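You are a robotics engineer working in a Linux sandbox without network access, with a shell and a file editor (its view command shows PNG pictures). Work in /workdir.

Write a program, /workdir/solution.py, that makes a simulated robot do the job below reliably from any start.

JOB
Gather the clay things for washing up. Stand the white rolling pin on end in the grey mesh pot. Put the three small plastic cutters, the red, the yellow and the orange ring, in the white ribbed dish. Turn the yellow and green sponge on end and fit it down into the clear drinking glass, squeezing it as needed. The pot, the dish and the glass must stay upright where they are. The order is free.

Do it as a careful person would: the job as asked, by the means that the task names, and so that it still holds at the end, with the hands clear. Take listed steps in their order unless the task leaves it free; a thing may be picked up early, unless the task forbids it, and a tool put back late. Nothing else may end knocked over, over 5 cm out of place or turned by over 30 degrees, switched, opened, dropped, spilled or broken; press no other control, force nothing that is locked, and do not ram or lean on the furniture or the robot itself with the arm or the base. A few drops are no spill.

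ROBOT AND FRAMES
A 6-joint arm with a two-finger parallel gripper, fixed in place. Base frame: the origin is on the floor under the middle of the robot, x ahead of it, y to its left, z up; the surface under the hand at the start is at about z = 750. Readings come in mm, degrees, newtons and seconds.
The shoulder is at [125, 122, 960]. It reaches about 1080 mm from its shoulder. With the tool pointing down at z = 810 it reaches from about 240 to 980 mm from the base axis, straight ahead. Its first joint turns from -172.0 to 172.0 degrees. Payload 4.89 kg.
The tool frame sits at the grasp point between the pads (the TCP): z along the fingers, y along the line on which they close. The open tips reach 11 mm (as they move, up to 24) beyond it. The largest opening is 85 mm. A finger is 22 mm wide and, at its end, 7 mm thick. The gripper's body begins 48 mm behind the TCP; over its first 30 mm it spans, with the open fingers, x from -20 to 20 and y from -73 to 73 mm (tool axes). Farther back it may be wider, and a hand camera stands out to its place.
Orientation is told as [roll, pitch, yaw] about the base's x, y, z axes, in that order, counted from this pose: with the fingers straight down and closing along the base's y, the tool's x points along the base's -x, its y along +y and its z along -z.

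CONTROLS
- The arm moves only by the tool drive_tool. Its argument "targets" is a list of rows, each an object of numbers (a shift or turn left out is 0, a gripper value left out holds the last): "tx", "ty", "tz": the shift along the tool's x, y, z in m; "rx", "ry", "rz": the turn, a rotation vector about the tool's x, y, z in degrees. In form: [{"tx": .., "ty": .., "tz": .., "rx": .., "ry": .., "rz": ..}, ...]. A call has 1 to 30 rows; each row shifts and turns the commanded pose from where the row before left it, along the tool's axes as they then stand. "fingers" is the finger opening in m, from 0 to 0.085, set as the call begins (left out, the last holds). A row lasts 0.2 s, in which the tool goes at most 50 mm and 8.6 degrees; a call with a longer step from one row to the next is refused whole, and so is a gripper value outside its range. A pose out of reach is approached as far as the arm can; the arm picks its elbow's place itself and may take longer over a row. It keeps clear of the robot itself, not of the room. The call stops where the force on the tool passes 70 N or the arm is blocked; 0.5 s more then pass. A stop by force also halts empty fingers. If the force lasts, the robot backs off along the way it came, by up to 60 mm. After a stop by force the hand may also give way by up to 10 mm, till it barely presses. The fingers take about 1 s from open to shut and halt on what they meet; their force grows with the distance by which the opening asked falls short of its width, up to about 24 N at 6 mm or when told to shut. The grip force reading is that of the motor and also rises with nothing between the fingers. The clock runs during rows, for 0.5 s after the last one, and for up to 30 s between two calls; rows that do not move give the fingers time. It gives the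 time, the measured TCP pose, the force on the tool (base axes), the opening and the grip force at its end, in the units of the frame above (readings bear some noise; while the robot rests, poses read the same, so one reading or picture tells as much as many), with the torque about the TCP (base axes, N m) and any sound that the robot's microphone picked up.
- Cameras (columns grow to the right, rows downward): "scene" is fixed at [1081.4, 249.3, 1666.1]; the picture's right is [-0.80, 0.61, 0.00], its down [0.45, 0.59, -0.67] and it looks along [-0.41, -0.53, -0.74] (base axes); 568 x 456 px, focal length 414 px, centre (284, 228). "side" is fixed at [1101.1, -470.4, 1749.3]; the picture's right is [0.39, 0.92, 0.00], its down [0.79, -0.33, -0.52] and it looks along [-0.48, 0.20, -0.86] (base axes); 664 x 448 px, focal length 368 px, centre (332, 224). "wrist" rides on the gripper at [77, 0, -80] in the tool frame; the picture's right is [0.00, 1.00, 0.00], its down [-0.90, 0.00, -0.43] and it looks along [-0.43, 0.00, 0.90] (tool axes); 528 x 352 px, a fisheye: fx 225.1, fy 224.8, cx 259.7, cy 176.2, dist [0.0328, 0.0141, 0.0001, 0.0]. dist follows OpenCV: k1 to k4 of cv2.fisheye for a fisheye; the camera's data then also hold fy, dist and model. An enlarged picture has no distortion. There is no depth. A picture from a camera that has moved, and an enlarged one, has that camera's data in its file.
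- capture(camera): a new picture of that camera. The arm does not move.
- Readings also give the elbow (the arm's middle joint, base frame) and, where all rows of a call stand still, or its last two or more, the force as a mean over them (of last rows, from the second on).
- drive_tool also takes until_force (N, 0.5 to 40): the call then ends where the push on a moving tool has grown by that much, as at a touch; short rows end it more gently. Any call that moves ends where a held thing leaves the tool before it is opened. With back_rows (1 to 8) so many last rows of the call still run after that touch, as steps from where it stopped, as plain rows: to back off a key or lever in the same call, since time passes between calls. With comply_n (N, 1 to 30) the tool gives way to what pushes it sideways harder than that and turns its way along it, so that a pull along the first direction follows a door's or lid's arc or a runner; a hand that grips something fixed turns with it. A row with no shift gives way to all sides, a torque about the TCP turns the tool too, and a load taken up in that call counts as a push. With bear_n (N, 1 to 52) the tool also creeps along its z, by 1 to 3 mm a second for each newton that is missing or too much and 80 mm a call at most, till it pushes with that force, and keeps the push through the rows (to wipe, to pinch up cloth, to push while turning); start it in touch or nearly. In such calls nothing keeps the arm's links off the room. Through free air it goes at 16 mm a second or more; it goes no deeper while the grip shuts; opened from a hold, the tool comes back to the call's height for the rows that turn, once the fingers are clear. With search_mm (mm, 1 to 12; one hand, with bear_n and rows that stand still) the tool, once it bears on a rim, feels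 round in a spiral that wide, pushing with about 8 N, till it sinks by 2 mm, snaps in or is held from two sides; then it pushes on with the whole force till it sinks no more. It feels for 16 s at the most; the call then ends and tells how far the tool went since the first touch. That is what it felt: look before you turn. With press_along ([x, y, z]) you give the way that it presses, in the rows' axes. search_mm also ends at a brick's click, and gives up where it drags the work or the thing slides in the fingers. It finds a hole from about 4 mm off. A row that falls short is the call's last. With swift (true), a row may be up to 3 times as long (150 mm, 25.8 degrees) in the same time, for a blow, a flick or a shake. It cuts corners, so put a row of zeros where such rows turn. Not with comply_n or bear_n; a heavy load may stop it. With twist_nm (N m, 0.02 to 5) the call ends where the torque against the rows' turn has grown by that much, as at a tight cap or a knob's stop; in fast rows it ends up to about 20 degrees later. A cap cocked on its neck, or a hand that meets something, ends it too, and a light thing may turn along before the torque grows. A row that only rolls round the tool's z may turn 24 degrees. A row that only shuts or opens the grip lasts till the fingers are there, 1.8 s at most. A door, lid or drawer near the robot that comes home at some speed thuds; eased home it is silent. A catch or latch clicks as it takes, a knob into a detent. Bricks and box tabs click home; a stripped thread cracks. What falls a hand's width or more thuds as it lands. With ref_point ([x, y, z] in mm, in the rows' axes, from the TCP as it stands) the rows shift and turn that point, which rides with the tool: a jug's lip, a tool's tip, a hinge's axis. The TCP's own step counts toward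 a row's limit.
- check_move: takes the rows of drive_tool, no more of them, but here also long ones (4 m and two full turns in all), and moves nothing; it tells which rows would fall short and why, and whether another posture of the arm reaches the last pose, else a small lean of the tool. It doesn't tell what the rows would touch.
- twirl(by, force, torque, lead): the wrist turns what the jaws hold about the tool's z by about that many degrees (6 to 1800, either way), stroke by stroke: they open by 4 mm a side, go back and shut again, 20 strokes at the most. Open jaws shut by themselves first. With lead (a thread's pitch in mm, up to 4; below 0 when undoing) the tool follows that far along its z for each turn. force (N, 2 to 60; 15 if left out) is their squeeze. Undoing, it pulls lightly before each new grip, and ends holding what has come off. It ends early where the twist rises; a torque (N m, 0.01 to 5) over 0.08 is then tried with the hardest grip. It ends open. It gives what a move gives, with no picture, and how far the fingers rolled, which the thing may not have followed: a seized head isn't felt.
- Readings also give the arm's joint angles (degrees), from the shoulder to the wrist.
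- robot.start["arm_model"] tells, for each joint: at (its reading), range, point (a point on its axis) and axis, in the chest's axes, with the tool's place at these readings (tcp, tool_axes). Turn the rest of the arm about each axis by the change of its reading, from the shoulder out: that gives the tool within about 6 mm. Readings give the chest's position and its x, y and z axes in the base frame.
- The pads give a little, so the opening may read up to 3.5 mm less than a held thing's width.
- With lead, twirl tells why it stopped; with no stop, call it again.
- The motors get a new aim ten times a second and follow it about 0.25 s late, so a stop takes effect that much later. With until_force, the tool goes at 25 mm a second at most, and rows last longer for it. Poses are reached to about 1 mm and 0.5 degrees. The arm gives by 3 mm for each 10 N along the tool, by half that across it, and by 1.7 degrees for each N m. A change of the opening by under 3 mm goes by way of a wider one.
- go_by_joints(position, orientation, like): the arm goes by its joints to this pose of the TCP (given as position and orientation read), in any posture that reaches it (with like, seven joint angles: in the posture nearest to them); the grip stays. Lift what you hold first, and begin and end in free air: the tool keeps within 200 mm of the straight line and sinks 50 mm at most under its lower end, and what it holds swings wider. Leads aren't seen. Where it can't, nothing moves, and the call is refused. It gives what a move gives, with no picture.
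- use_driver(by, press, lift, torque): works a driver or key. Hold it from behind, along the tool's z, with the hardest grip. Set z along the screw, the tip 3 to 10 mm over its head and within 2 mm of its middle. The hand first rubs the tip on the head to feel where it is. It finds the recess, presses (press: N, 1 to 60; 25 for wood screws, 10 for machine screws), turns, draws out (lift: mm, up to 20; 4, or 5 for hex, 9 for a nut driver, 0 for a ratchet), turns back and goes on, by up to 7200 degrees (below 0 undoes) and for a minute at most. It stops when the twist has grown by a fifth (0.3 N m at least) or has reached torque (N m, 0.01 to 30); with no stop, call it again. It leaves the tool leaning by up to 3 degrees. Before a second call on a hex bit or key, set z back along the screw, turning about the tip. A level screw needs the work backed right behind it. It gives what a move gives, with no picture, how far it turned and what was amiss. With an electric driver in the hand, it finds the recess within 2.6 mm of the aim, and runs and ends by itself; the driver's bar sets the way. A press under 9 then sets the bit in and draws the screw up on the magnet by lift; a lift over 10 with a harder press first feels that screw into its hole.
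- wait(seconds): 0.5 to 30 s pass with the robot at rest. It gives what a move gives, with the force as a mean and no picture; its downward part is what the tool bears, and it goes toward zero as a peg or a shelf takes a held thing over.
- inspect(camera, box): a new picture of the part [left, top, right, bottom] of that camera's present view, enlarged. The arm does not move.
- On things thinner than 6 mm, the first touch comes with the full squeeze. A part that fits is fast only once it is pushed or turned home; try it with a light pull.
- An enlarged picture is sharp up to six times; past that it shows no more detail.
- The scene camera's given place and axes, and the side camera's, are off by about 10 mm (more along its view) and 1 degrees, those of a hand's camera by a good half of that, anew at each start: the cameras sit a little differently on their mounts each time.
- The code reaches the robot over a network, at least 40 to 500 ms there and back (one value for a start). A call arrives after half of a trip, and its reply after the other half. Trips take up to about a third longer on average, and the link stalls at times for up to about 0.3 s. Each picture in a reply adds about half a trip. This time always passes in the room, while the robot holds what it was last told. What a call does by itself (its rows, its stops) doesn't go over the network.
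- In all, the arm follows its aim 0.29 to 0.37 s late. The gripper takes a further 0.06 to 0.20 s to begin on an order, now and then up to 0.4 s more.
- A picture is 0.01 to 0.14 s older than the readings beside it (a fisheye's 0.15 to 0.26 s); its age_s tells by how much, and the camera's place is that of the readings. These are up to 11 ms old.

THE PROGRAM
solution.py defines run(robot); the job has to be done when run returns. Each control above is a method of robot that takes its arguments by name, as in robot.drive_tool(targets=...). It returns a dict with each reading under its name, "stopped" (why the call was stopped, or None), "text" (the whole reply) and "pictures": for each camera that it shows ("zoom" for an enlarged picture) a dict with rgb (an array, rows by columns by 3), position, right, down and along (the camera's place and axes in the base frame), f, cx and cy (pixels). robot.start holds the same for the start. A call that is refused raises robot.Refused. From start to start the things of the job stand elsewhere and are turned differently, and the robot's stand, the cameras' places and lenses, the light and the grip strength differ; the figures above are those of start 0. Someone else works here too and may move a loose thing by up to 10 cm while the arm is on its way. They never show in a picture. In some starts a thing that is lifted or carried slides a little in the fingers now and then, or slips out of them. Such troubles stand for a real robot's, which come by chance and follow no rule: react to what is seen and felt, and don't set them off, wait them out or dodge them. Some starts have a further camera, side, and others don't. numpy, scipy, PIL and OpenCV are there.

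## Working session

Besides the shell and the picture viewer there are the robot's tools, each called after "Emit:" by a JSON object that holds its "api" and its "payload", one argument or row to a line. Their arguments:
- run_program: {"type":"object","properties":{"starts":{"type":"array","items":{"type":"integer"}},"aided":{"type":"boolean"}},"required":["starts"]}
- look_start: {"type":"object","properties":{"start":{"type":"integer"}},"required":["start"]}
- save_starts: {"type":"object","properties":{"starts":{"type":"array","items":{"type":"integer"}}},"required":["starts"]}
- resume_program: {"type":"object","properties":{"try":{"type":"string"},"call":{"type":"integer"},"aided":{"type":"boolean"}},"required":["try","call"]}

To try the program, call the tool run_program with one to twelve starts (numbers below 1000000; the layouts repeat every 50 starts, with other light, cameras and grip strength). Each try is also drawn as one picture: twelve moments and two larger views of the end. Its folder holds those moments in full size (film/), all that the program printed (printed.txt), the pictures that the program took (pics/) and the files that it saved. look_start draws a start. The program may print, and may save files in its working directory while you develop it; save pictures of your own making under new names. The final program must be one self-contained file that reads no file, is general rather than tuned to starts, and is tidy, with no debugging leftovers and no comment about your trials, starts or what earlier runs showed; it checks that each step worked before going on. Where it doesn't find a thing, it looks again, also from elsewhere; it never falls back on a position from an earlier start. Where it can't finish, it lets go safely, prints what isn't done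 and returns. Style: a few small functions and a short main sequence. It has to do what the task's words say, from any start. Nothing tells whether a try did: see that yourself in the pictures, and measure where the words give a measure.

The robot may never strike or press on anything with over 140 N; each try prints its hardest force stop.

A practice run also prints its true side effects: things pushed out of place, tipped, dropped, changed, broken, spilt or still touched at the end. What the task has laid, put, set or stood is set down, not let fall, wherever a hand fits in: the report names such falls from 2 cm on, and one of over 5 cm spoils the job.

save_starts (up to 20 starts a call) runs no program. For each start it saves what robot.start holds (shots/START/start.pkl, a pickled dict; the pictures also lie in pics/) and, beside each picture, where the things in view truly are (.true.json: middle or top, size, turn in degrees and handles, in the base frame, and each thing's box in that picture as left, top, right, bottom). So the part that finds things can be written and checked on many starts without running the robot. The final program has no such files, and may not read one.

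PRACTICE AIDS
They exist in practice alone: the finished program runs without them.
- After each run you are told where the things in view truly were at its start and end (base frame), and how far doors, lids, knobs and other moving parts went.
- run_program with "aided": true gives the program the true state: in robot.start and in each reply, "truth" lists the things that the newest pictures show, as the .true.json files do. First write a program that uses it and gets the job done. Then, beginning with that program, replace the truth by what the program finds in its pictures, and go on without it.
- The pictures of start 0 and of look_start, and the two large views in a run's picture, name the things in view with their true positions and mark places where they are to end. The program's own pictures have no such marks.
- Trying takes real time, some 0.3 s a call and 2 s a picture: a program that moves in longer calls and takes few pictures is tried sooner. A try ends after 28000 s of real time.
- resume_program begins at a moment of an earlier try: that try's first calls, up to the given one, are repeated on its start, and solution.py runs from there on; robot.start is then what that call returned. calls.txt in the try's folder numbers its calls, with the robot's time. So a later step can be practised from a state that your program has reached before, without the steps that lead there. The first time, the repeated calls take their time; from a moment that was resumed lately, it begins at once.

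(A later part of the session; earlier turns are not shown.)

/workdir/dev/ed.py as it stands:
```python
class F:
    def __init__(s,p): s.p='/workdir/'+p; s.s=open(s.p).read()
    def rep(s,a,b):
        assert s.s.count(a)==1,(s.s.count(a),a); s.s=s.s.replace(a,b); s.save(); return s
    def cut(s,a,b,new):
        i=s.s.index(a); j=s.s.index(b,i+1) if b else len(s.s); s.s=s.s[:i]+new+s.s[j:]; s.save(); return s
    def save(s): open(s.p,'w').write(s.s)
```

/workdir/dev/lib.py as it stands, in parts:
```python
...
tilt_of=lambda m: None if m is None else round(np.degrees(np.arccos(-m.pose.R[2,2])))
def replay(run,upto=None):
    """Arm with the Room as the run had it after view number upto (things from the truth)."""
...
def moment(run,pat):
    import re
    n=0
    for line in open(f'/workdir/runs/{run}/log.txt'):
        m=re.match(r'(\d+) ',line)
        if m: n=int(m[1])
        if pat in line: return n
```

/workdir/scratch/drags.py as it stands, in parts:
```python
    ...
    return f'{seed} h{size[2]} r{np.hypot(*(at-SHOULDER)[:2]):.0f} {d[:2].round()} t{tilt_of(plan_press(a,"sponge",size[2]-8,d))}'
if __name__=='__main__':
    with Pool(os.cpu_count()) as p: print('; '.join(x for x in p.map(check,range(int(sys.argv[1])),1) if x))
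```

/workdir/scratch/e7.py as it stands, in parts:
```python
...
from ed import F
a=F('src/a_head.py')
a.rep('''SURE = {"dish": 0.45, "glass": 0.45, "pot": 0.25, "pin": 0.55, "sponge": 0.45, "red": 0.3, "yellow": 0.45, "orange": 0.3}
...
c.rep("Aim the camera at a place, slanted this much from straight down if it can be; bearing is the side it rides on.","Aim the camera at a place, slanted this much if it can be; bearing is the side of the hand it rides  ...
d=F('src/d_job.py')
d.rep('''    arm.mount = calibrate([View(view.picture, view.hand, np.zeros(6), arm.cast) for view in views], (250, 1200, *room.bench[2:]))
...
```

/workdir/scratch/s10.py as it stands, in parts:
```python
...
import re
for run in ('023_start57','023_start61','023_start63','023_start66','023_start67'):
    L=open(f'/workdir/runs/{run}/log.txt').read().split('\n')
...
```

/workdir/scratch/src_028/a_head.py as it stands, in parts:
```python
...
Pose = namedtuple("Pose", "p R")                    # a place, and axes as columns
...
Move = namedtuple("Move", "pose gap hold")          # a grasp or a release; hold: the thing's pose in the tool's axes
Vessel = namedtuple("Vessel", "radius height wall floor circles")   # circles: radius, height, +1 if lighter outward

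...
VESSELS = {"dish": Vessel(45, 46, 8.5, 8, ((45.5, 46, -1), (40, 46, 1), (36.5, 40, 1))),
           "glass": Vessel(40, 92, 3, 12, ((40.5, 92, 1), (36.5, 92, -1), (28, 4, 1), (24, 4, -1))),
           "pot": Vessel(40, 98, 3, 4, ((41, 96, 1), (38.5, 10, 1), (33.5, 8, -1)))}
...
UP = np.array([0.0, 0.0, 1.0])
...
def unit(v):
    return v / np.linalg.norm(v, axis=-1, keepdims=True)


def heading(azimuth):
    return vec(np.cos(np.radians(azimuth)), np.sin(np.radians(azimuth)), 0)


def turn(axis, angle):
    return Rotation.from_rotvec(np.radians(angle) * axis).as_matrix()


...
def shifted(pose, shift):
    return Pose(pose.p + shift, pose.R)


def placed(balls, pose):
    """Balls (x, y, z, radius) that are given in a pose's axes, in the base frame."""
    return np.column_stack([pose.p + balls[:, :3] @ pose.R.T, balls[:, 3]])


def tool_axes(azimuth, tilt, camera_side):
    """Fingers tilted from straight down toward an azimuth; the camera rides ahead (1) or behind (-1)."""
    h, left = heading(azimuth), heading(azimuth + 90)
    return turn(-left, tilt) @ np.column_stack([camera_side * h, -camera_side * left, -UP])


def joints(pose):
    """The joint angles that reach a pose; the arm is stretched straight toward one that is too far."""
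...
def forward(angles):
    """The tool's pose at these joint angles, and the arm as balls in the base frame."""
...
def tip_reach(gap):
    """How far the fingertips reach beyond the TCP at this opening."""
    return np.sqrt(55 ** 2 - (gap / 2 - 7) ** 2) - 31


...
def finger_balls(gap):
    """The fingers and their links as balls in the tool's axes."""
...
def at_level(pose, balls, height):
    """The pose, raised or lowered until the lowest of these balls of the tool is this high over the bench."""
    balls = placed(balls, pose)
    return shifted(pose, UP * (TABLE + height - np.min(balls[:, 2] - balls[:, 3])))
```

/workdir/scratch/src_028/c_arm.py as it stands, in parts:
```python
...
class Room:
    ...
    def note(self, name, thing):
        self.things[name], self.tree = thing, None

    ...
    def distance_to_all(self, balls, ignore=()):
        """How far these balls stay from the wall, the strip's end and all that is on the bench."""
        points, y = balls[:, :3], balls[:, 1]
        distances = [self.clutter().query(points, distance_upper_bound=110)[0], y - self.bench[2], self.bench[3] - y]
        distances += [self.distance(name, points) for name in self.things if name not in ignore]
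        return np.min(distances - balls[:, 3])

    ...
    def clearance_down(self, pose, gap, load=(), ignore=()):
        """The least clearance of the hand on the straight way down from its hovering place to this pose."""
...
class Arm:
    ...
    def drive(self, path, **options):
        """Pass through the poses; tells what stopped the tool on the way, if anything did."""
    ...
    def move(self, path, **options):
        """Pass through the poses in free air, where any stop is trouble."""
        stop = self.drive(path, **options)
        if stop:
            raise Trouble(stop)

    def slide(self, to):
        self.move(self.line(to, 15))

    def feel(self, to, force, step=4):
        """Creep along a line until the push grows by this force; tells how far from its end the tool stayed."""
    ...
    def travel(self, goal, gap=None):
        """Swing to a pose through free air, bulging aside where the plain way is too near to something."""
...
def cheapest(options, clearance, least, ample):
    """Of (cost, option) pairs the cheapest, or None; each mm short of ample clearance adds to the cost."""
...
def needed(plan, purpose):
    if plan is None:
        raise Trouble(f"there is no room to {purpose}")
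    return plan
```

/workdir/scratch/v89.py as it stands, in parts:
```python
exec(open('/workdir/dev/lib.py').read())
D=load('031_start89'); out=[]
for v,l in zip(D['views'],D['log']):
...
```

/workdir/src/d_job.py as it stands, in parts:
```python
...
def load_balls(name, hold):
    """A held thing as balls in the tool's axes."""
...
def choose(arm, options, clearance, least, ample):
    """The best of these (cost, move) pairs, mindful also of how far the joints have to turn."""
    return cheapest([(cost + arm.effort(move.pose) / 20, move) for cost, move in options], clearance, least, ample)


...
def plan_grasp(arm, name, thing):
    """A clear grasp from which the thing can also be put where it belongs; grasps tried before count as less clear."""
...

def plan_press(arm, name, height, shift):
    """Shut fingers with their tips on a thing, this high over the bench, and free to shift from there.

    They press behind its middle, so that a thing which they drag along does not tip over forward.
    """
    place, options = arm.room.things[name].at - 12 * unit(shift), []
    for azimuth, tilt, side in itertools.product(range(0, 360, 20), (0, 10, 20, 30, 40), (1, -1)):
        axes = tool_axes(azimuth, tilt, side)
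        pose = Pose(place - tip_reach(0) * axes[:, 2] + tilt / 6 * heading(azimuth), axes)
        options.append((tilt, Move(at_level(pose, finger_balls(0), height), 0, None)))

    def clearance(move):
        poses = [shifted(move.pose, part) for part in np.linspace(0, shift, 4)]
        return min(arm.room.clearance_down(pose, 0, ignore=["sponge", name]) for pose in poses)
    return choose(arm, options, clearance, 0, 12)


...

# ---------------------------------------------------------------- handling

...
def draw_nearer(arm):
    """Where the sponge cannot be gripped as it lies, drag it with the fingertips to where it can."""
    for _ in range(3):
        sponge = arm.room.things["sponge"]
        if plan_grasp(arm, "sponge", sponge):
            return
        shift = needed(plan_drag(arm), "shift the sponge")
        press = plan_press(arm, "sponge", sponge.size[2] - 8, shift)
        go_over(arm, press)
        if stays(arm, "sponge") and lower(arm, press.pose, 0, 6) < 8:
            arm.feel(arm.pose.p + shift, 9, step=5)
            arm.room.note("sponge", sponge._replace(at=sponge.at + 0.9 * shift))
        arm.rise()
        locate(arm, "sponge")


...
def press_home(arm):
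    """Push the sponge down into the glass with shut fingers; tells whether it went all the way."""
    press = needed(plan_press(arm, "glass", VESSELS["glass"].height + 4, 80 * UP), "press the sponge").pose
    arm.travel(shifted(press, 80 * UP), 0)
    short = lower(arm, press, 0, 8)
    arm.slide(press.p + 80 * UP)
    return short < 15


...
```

View /workdir/scratch/m40.png

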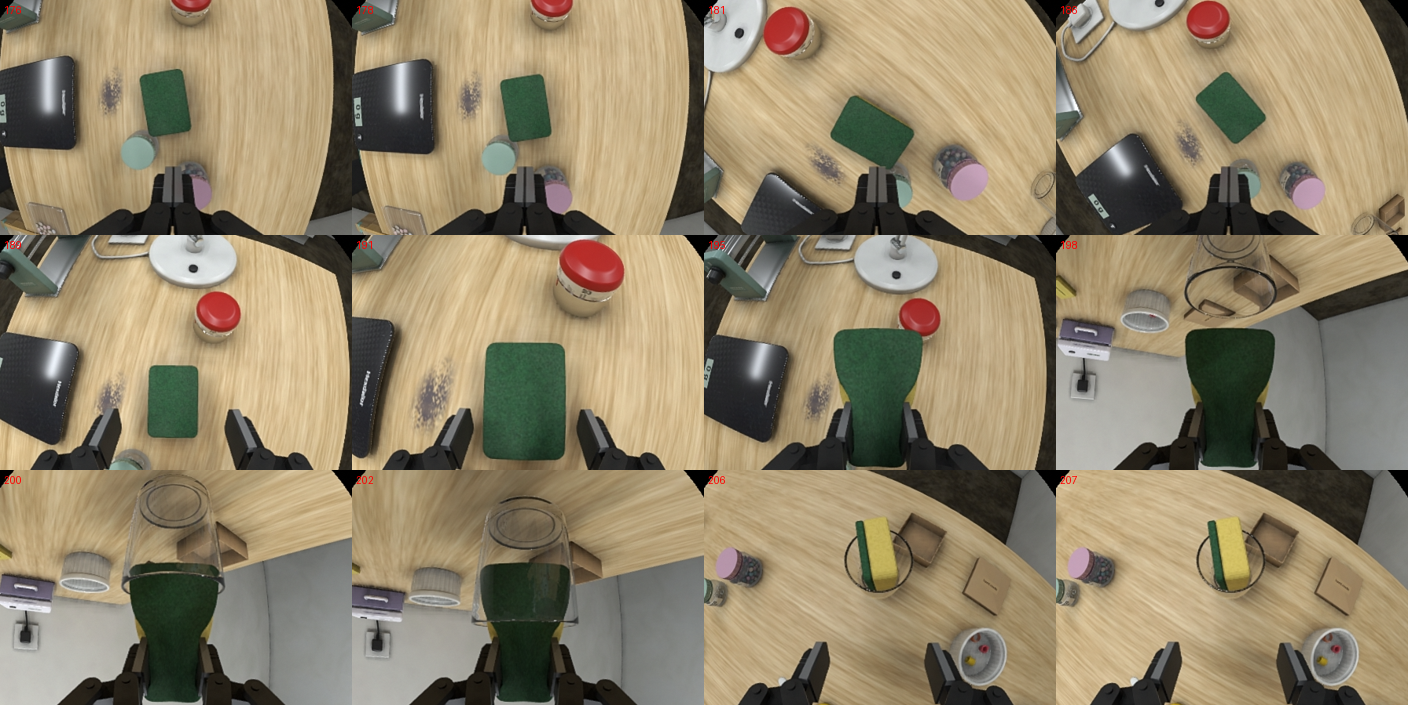

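```bash
cd /workdir && cp -r src scratch/src_032 && cat > scratch/e8.py <<'EOF'
import sys; sys.path.insert(0,'/workdir/dev')
from ed import F
a=F('src/a_head.py')
a.rep('''Vessel = namedtuple(''','''Stroke = namedtuple("Stroke", "about shift spin")   # a shift, with a turn about the upright through a place
Vessel = namedtuple(''')
a.rep('''def placed(balls, pose):''','''def stroked(pose, stroke, share=1.0):
    """The pose after this share of a stroke."""
    spin = turn(UP, share * stroke.spin)
    return Pose(stroke.about + share * stroke.shift + spin @ (pose.p - stroke.about), spin @ pose.R)


def placed(balls, pose):''')
d=F('src/d_job.py')
d.cut('def plan_press','# ---------------------------------------------------------------- handling','''def plan_press(arm, name, height, stroke):
    """Shut fingers with their tips on a thing, this high over the bench, and free to make a stroke from there.

    They press behind its middle, so that a thing which they drag along does not tip over forward.
    """
    place, options = stroke.about - 12 * unit(stroke.shift), []
    for azimuth, tilt, side in itertools.product(range(0, 360, 10), (0, 10, 20, 30, 40), (1, -1)):
        axes = tool_axes(azimuth, tilt, side)
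        pose = Pose(place - tip_reach(0) * axes[:, 2] + tilt / 6 * heading(azimuth), axes)
        options.append((tilt, Move(at_level(pose, finger_balls(0), height), 0, None)))

    def clearance(move):
        poses = [stroked(move.pose, stroke, share) for share in np.linspace(0, 1, 4)]
        if max(map(strain, poses)) > 0 or np.ptp([joints(pose)[5] for pose in poses]) > 180:
            return -np.inf
        return min(arm.room.clearance_down(pose, 0, ignore=["sponge", name]) for pose in poses)
    return choose(arm, options, clearance, 0, 12)


def plan_drag(arm):
    """A stroke that takes the sponge over free bench to where it can be gripped, if possible even when it lags."""
    room, sponge = arm.room, arm.room.things["sponge"]
    start = Pose(sponge.at, turn(UP, sponge.yaw))

    def grippable(stroke, share):
        moved = sponge._replace(at=sponge.at + share * stroke.shift, yaw=sponge.yaw + share * stroke.spin)
        return plan_grasp(arm, "sponge", moved)

    def clearance(stroke):
        way = [load_balls("sponge", stroked(start, stroke, share)) for share in np.linspace(0.1, 1, 10)]
        clear = room.distance_to_all(np.vstack(way), ["sponge"])
        if clear > 2 and grippable(stroke, 1) and plan_press(arm, "sponge", sponge.size[2] - 8, stroke):
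            return clear if grippable(stroke, 0.7) else min(clear, 25)
        return -np.inf
    strokes = itertools.product(range(sponge.size[2] + 8, 241, 25), range(0, 360, 15), range(-60, 61, 20))
    return cheapest([((length + abs(spin)) / 2, Stroke(sponge.at, length * heading(azimuth), spin))
                     for length, azimuth, spin in strokes], clearance, 2, 30)


''')
d.rep('''        shift = needed(plan_drag(arm), "shift the sponge")
        press = plan_press(arm, "sponge", sponge.size[2] - 8, shift)
''','''        stroke = needed(plan_drag(arm), "shift the sponge")
        press = plan_press(arm, "sponge", sponge.size[2] - 8, stroke)
''')
d.rep('''            arm.feel(arm.pose.p + shift, 9, step=5)
            arm.room.note("sponge", sponge._replace(at=sponge.at + 0.9 * shift))
''','''            shares = np.linspace(0, 1, int(np.linalg.norm(stroke.shift) / 5) + 2)
            arm.drive([stroked(arm.pose, stroke, share) for share in shares[1:]], until_force=9)
            arm.room.note("sponge", sponge._replace(at=sponge.at + 0.9 * stroke.shift))
''')
d.rep('drag it with the fingertips to where it can.','drag and turn it with the fingertips until it can.')
d.rep('''    press = needed(plan_press(arm, "glass", VESSELS["glass"].height + 4, 80 * UP), "press the sponge").pose
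''','''    way_up = Stroke(arm.room.things["glass"].at, 80 * UP, 0)
    press = needed(plan_press(arm, "glass", VESSELS["glass"].height + 4, way_up), "press the sponge").pose
''')
d.rep('''    arm.travel(shifted(press, 80 * UP), 0)
''','''    arm.travel(stroked(press, way_up), 0)
''')
d.rep('''    arm.slide(press.p + 80 * UP)
''','''    arm.slide(stroked(press, way_up).p)
''')
EOF
python3 scratch/e8.py && cat > scratch/p40.py <<'EOF'
exec(open('/workdir/dev/lib.py').read())
from multiprocessing import Pool
def f(run):
    n=moment(run,'spot sponge'); a=replay(run,n); r=a.room; t0=time.process_time(); s=plan_drag(a); sp=r.things['sponge']
    if s is None: return f'{run} None cpu{time.process_time()-t0:.0f}'
    p=plan_press(a,'sponge',24,s); st=Pose(sp.at,turn(UP,sp.yaw))
    cl=r.distance_to_all(np.vstack([load_balls('sponge',stroked(st,s,k)) for k in np.linspace(0,1,10)]),['sponge'])
    return f'{run} {sp.at[:2]} y{sp.yaw:.0f} shift {s.shift[:2].round()} spin {s.spin} clear {cl:.0f} tilt {tilt_of(p)} az {np.degrees(np.arctan2(p.pose.R[1,2],p.pose.R[0,2])):.0f} cpu{time.process_time()-t0:.0f}'
if __name__=='__main__':
    with Pool(os.cpu_count()) as p: print('\n'.join(p.map(f,['033_start40','033_start44','031_start82','031_start84','031_start87','031_start89','031_start115','027_start52','026_start76','023_start67'],1)))
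EOF
timeout 550 python3 scratch/p40.py
```

```text
033_start40 [1050.  247.] y96 shift [-23. -87.] spin -40 clear 28 tilt 30 az 10 cpu39
033_start44 [1082.  128.] y80 shift [-40.   0.] spin -20 clear 176 tilt 40 az 20 cpu4
031_start82 [1058.  179.] y112 shift [-10.  39.] spin 40 clear 73 tilt 40 az 10 cpu7
031_start84 [1066.  157.] y90 shift [-10.  39.] spin -40 clear 85 tilt 30 az 20 cpu14
031_start87 [1028.   99.] y107 shift [-10.  39.] spin 20 clear 60 tilt 20 az 10 cpu3
031_start89 [1060.   21.] y68 shift [-20.  35.] spin 0 clear 42 tilt 30 az -10 cpu3
031_start115 [1040.   -7.] y84 shift [-17.  63.] spin -20 clear 13 tilt 20 az -0 cpu212
027_start52 [1004.  -37.] y86 shift [20. 35.] spin -20 clear 32 tilt 20 az 20 cpu4
026_start76 [953. 132.] y152 shift [40.  0.] spin 0 clear 52 tilt 10 az 10 cpu1
023_start67 [965.  14.] y76 shift [40.  0.] spin 0 clear 36 tilt 10 az -0 cpu1
```

```bash
cd /workdir && ls && cat build.sh && wc -l src/*.py && cat src/d_job.py
```

```text
__pycache__
build.sh
dev
pics
runs
scratch
shots
solution.py
src
start0
tools
#!/bin/sh
cd /workdir
if [ -n "$1" ]; then cat src/*.py dev/harness.py $(shift; echo $@) > solution.py; else cat src/*.py > solution.py; fi
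python3 -m py_compile solution.py && wc -l solution.py
  165 src/a_head.py
  235 src/b_see.py
  231 src/c_arm.py
  386 src/d_job.py
 1017 total
# ---------------------------------------------------------------- looking for things

def survey(arm, shift=0):
    """Photograph the whole bench, calibrate the camera, map the clutter, and guess where the job's things are."""
    room = arm.room
    arm.park()
    view = arm.view()
    arm.cast = arm.cast + colour_cast(view)
    if not room.guesses:
        room.bench = find_bench([View(view.picture, view.hand, arm.mount, arm.cast)])
    views = []
    for x, y, bearing, slant in SURVEY:
        arm.face(vec(x + shift, room.bench[2] + y + shift, TABLE), 380, bearing, slant)
        views.append(arm.view())
    plain = [View(view.picture, view.hand, np.zeros(6), arm.cast) for view in views]
    arm.mount = calibrate(plain, (250, 1200, *room.bench[2:]))
    views = [View(view.picture, view.hand, arm.mount, arm.cast) for view in views]
    room.start_map(views)
    for name in SURE:
        finds = find(name, views, Grid(room.bench, 4 if name in ("pin", "sponge") else 2))
        room.guesses[name] = [guess for guess in finds if guess.score > SURE[name] / 2 and room.allows(name, guess.at)]
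        if name not in room.things and room.guesses[name]:
            room.note(name, room.guesses[name].pop(0))


def glance(arm, name, near):
    """The likely places of a thing around a place, as seen from where the hand is."""
    finds = find(name, [arm.view()], Grid.around(near, 230 if name == "pin" else 160, 1.5))
    return [thing for thing in finds if arm.room.allows(name, thing.at)]


def spot(arm, name, near):
    """Look at a thing from above, following it if it is not where expected; notes it and tells if it was seen."""
    for look in range(3):
        arm.face(vec(*near[:2], TABLE), 390 if name == "pin" else 290)
        finds = glance(arm, name, near)
        if name in CUTTERS and finds:
            finds = find(name, [arm.view(finds[0].at)], Grid.around(finds[0].at, 30, 0.5))
        if not finds or finds[0].score < SURE[name]:
            return look > 0
        arm.room.note(name, finds[0])
        if np.linalg.norm((finds[0].at - near)[:2]) < 15:
            break
        near = finds[0].at
    return True


def locate(arm, name):
    """Find a thing: where it was last, at the other likely places, and then, with an empty hand, after a new survey."""
    room = arm.room
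    for afresh in (False, True):
        if afresh and not arm.held:
            survey(arm, shift=np.random.uniform(0, 50))
        if any(spot(arm, name, guess.at) for guess in [room.things.get(name), *room.guesses[name]] if guess):
            return
    raise Trouble(f"the {name} is not to be seen")


def stays(arm, name):
    """Whether a thing still shows best at its noted place; one that is hidden from here is taken to be there."""
    known, leeway = arm.room.things[name].at, 22 if name == "pin" else 10
    finds = glance(arm, name, known)
    best = finds[0].score if finds else 0
    there = any(np.linalg.norm(at - known) < leeway and score > 0.8 * best for score, at, *_ in finds)
    return there or best < SURE[name]


def showing(view, name, vessel):
    """The area of the thing's colour that is seen inside its vessel."""
    shape = VESSELS[GOALS[name]]
    grid = Grid.around(vessel.at, shape.radius, 1)
    inside = np.linalg.norm(grid.xy - vessel.at[:2], axis=-1) < shape.radius - shape.wall - 2
    return colour_map([view], grid, 12 if name in CUTTERS else shape.height, name)[inside].sum()


# ---------------------------------------------------------------- planning

def load_balls(name, hold):
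    """A held thing as balls in the tool's axes."""
    if name in CUTTERS:
        return np.array([(*hold.p, 8)])
    length, width, thickness = PIN if name == "pin" else SPONGE
    along = np.linspace(-1, 1, length // 15) * (length - thickness) / 2
    return placed(np.array([(x, y * (width - thickness) / 2, 0, thickness / 2) for x in along for y in (-1, 1)]), hold)


def grasp_at(thing, point, axes, foot, gap, push=0):
    """The grasp with the TCP at a point, or over it as low as the fingers can go.

    foot is the way to the thing's foot; push is how far the closing fingers push a soft thing ahead.
    """
    pose = max(Pose(point, axes), at_level(Pose(point, axes), finger_balls(14), 2), key=lambda pose: pose.p[2])
    own = np.column_stack([foot, axes[:, 1], np.cross(foot, axes[:, 1])])
    return Move(pose, int(min(gap, OPEN)), Pose((thing.at - pose.p) @ axes + (0, 0, push), axes.T @ own))


def grasps(name, thing):
    """(cost, grasp) pairs: a cutter from above across its narrow way, a long thing with the hand aslant along it."""
    if name in CUTTERS:
        for swerve, tilt, side in itertools.product(range(0, 360, 15), (0, 6, 12, 18, 25, 32, 40), (1, -1)):
            width = np.linalg.norm(heading(swerve)[:2] * (thing.size[1], thing.size[0]), 2 if name == "orange" else 1)
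            axes = tool_axes(thing.yaw + swerve, tilt, side)
            point = thing.at - (19.5 - tilt / 4) * axes[:, 2]
            cost = 0.8 * tilt + 6 * (width - thing.size[1]) + (name != "orange") * 20 * abs(heading(swerve)[1])
            yield cost, grasp_at(thing, point, axes, -UP, width + 9)
    else:
        behind, spare, push, flattest = (15, 11, 0, 50) if name == "pin" else (22, 16, 9, 65)
        for end, tilt in itertools.product((0, 180), range(25, flattest + 1, 5)):
            foot = heading(thing.yaw + end) if thing.size[0] > thing.size[2] else -UP
            axes = tool_axes(thing.yaw + end, tilt, 1)
            yield abs(tilt - 42), grasp_at(thing, thing.at - behind * foot, axes, foot, thing.size[1] + spare, push)


def releases(name, hold, gap, things):
    """(cost, release) pairs: a cutter on a free spot of the dish, a long thing upright in the middle of its vessel."""
    mouth, shape = things[GOALS[name]].at, VESSELS[GOALS[name]]
    if name in CUTTERS:
        others = np.reshape([things[other].at[:2] for other in CUTTERS if other in things], (-1, 1, 2))
        ways = itertools.product(range(0, 360, 30), (0, 8, 16, 23, 30, 36, 42), (1, -1))
        for (azimuth, tilt, side), ahead, lift in itertools.product(ways, (-13, -6, 0, 7, 14), (0, 6, 12)):
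            axes, place = tool_axes(azimuth, tilt, side), mouth + ahead * heading(azimuth)
            taken = place[:2] + np.outer((-11, 0, 11), axes[:2, 1])
            crowding = np.sum(np.maximum(0, 24 - np.linalg.norm(others - taken, axis=2).min(axis=1)))
            pose = at_level(Pose(place - axes @ hold.p, axes), finger_balls(gap), shape.floor + 1 + lift)
            yield 0.4 * tilt - abs(ahead) + 3 * crowding + 3 * lift, Move(pose, gap + 5, hold)
    else:
        height, gap = (shape.floor + PIN[0] / 2, 46) if name == "pin" else (shape.height + 3, 70)
        for azimuth in range(0, 360, 10):
            axes = np.column_stack([-UP, heading(azimuth - 90), -heading(azimuth)]) @ hold.R.T
            yield 0, Move(Pose(vec(*mouth[:2], TABLE + height) - axes @ hold.p, axes), gap, hold)


def choose(arm, options, clearance, least, ample):
    """The best of these (cost, move) pairs, mindful also of how far the joints have to turn."""
    return cheapest([(cost + arm.effort(move.pose) / 20, move) for cost, move in options], clearance, least, ample)


def drawn_back(pose):
    return shifted(pose, -70 * pose.R[:, 2])


def plan_release(arm, name, hold, gap, ample=3):
    """A clear release, from which the hand can also be drawn back."""
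    room, load = arm.room, load_balls(name, hold)

    def clearance(move):
        clear = room.clearance_down(move.pose, move.gap, load, [name, *CUTTERS])
        if name in CUTTERS:
            return clear
        return min(clear, room.clearance_down(drawn_back(move.pose), move.gap, ignore=[name]))
    return choose(arm, releases(name, hold, gap, room.things), clearance, -2, ample)


def plan_grasp(arm, name, thing):
    """A clear grasp from which the thing can also be put where it belongs; grasps tried before count as less clear."""
    least, ample = (3, 12) if name == "sponge" else (-4, 6)

    def clearance(move):
        tried = sum(np.linalg.norm(move.pose.p - old.pose.p) < 8 and np.trace(move.pose.R.T @ old.pose.R) > 2.98
                    for old in arm.grasps)
        clear = arm.room.clearance_down(move.pose, move.gap, load_balls(name, move.hold), [name])
        clear = min(ample, clear) - 4 * tried
        fits = clear > least and (name in CUTTERS or plan_release(arm, name, move.hold, 30, ample=-2))
        return clear if fits else -np.inf
    return choose(arm, grasps(name, thing), clearance, least, ample)


def plan_press(arm, name, height, stroke):
    """Shut fingers with their tips on a thing, this high over the bench, and free to make a stroke from there.

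    They press behind its middle, so that a thing which they drag along does not tip over forward.
    """
    place, options = stroke.about - 12 * unit(stroke.shift), []
    for azimuth, tilt, side in itertools.product(range(0, 360, 10), (0, 10, 20, 30, 40), (1, -1)):
        axes = tool_axes(azimuth, tilt, side)
        pose = Pose(place - tip_reach(0) * axes[:, 2] + tilt / 6 * heading(azimuth), axes)
        options.append((tilt, Move(at_level(pose, finger_balls(0), height), 0, None)))

    def clearance(move):
        poses = [stroked(move.pose, stroke, share) for share in np.linspace(0, 1, 4)]
        if max(map(strain, poses)) > 0 or np.ptp([joints(pose)[5] for pose in poses]) > 180:
            return -np.inf
        return min(arm.room.clearance_down(pose, 0, ignore=["sponge", name]) for pose in poses)
    return choose(arm, options, clearance, 0, 12)


def plan_drag(arm):
    """A stroke that takes the sponge over free bench to where it can be gripped, if possible even when it lags."""
    room, sponge = arm.room, arm.room.things["sponge"]
    start = Pose(sponge.at, turn(UP, sponge.yaw))

    def grippable(stroke, share):
        moved = sponge._replace(at=sponge.at + share * stroke.shift, yaw=sponge.yaw + share * stroke.spin)
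        return plan_grasp(arm, "sponge", moved)

    def clearance(stroke):
        way = [load_balls("sponge", stroked(start, stroke, share)) for share in np.linspace(0.1, 1, 10)]
        clear = room.distance_to_all(np.vstack(way), ["sponge"])
        if clear > 2 and grippable(stroke, 1) and plan_press(arm, "sponge", sponge.size[2] - 8, stroke):
            return clear if grippable(stroke, 0.7) else min(clear, 25)
        return -np.inf
    strokes = itertools.product(range(sponge.size[2] + 8, 241, 25), range(0, 360, 15), range(-60, 61, 20))
    return cheapest([((length + abs(spin)) / 2, Stroke(sponge.at, length * heading(azimuth), spin))
                     for length, azimuth, spin in strokes], clearance, 2, 30)


# ---------------------------------------------------------------- handling

def go_over(arm, move):
    arm.travel(hover(move.pose, hand_balls(move.gap, arm.load)), None if arm.held else move.gap)


def line_up(arm, name, plan, height):
    """Come down to this height over the planned move; start afresh when the named thing is seen to have moved."""
    for _ in range(3):
        move = needed(plan(), f"get at the {name}")
        go_over(arm, move)
        if stays(arm, name):
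            if arm.feel(move.pose.p + height * UP, 5, step=8) > 5:
                raise Trouble(f"the way down to the {name} was cut short")
            if stays(arm, name):
                return move
            arm.rise()
        locate(arm, name)
    raise Trouble(f"the {name} does not stay in view")


def lower(arm, pose, beyond, force):
    """Go down to a pose, and beyond it, until the tool touches something; tells how far above the pose it ended."""
    arm.feel(pose.p - beyond * UP, force)
    return arm.pose.p[2] - pose.p[2]


def still_holds(arm):
    if arm.held == "sponge":
        return arm.view().colour("sponge")[190:250, 245:275].mean() > 0.5
    return 5 < arm.gap < 34


def draw_nearer(arm):
    """Where the sponge cannot be gripped as it lies, drag and turn it with the fingertips until it can."""
    for _ in range(3):
        sponge = arm.room.things["sponge"]
        if plan_grasp(arm, "sponge", sponge):
            return
        stroke = needed(plan_drag(arm), "shift the sponge")
        press = plan_press(arm, "sponge", sponge.size[2] - 8, stroke)
        go_over(arm, press)
        if stays(arm, "sponge") and lower(arm, press.pose, 0, 6) < 8:
            shares = np.linspace(0, 1, int(np.linalg.norm(stroke.shift) / 5) + 2)
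            arm.drive([stroked(arm.pose, stroke, share) for share in shares[1:]], until_force=9)
            arm.room.note("sponge", sponge._replace(at=sponge.at + 0.9 * stroke.shift))
        arm.rise()
        locate(arm, "sponge")


def pick(arm, name):
    """Grip a thing and lift it over the clutter."""
    things = arm.room.things
    locate(arm, name)
    if name == "sponge":
        draw_nearer(arm)
    grasp = line_up(arm, name, lambda: plan_grasp(arm, name, things[name]), 30)
    arm.grasps.append(grasp)
    if lower(arm, grasp.pose, 0, 4) > 4:
        raise Trouble(f"the fingers met something on the way to the {name}")
    width = things[name].size[1]
    arm.grip(width / 2 if name == "sponge" else 0)
    if arm.gap > width + 4:
        arm.grip(grasp.gap)
        raise Trouble(f"the {name} lies askew between the fingers")
    del things[name]
    arm.held, arm.load = name, load_balls(name, grasp.hold)
    arm.rise()
    if not still_holds(arm):
        raise Trouble(f"the {name} did not come along")


def note_let_go(arm, height):
    """The hand holds nothing any more; the thing is taken to be under where it was held, and to be this tall."""
    x, y, _ = arm.pose.p + arm.pose.R @ arm.grasps[-1].hold.p
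    width = 14 if arm.held in CUTTERS else 60
    arm.room.note(arm.held, Find(0, vec(x, y, TABLE + height / 2), 0, (width, width, height)))
    arm.held, arm.load = None, ()


def let_go(arm, gap):
    """Open the fingers, draw them back from a long thing along their length, and rise."""
    is_long = arm.held not in CUTTERS
    arm.grip(gap)
    note_let_go(arm, np.max(placed(arm.load, arm.pose)[:, 2:].sum(axis=1)) - TABLE)
    if is_long:
        arm.slide(drawn_back(arm.pose).p)
    arm.rise()


def set_down(arm, name):
    """Lower the held thing into its vessel by touch, and let it go."""
    hold = arm.grasps[-1].hold
    entered, beyond, force = {"pin": (80, 30, 2.5), "sponge": (27, 0, 5)}.get(name, (27, 3, 2.5))
    release = line_up(arm, GOALS[name], lambda: plan_release(arm, name, hold, arm.gap), entered)
    short = lower(arm, release.pose, beyond, force)
    if not still_holds(arm):
        raise Trouble(f"the {name} slipped out")
    if short > 24:
        raise Trouble(f"the {name} met something on its way in")
    let_go(arm, release.gap)


def press_home(arm):
    """Push the sponge down into the glass with shut fingers; tells whether it went all the way."""
    way_up = Stroke(arm.room.things["glass"].at, 80 * UP, 0)
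    press = needed(plan_press(arm, "glass", VESSELS["glass"].height + 4, way_up), "press the sponge").pose
    arm.travel(stroked(press, way_up), 0)
    short = lower(arm, press, 0, 8)
    arm.slide(stroked(press, way_up).p)
    return short < 15


def free_hand(arm):
    """Get the hand empty and over the clutter; what it still holds goes back where it was taken from."""
    arm.rise()
    if arm.held and still_holds(arm):
        grasp = arm.grasps[-1]
        go_over(arm, grasp)
        lower(arm, grasp.pose, 5, 3)
        let_go(arm, grasp.gap)
    elif arm.held:
        note_let_go(arm, 30)


def is_in(arm, name):
    """Whether the thing is seen in its vessel."""
    things, goal = arm.room.things, GOALS[name]
    free_hand(arm)
    spot(arm, goal, things[goal].at)
    if name in CUTTERS:
        return showing(arm.view(things[goal].at - 20 * UP), name, things[goal]) > 20
    return showing(arm.view(), name, things[goal]) > 1000


def attempt(step, *args):
    """The result of a step, or None after trouble."""
    try:
        return step(*args)
    except Trouble as trouble:
        print("trouble:", trouble)
        return None


def take_stock(arm):
    """Survey the bench and find the vessels."""
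    arm.grip(0)
    survey(arm)
    for name in VESSELS:
        locate(arm, name)
    return True


def carry(arm, name):
    free_hand(arm)
    pick(arm, name)
    set_down(arm, name)


def put_away(arm, name):
    """Bring a thing to its vessel, trying afresh after any trouble; tells whether it is there."""
    for _ in range(3):
        attempt(carry, arm, name)
        if attempt(is_in, arm, name):
            if name == "sponge" and not any(attempt(press_home, arm) for _ in range(3)):
                print("not done: the sponge is not all the way down in the glass")
            return True
        attempt(locate, arm, GOALS[name])
    return False


def run(robot):
    arm, left = Arm(robot, Room()), list(GOALS)
    if any(attempt(take_stock, arm) for _ in range(3)):
        for _ in range(2):
            left = [name for name in left if not put_away(arm, name)]
    attempt(free_hand, arm)
    attempt(arm.park)
    for name in left:
        print(f"not done: the {name} is not in the {GOALS[name]}")
```

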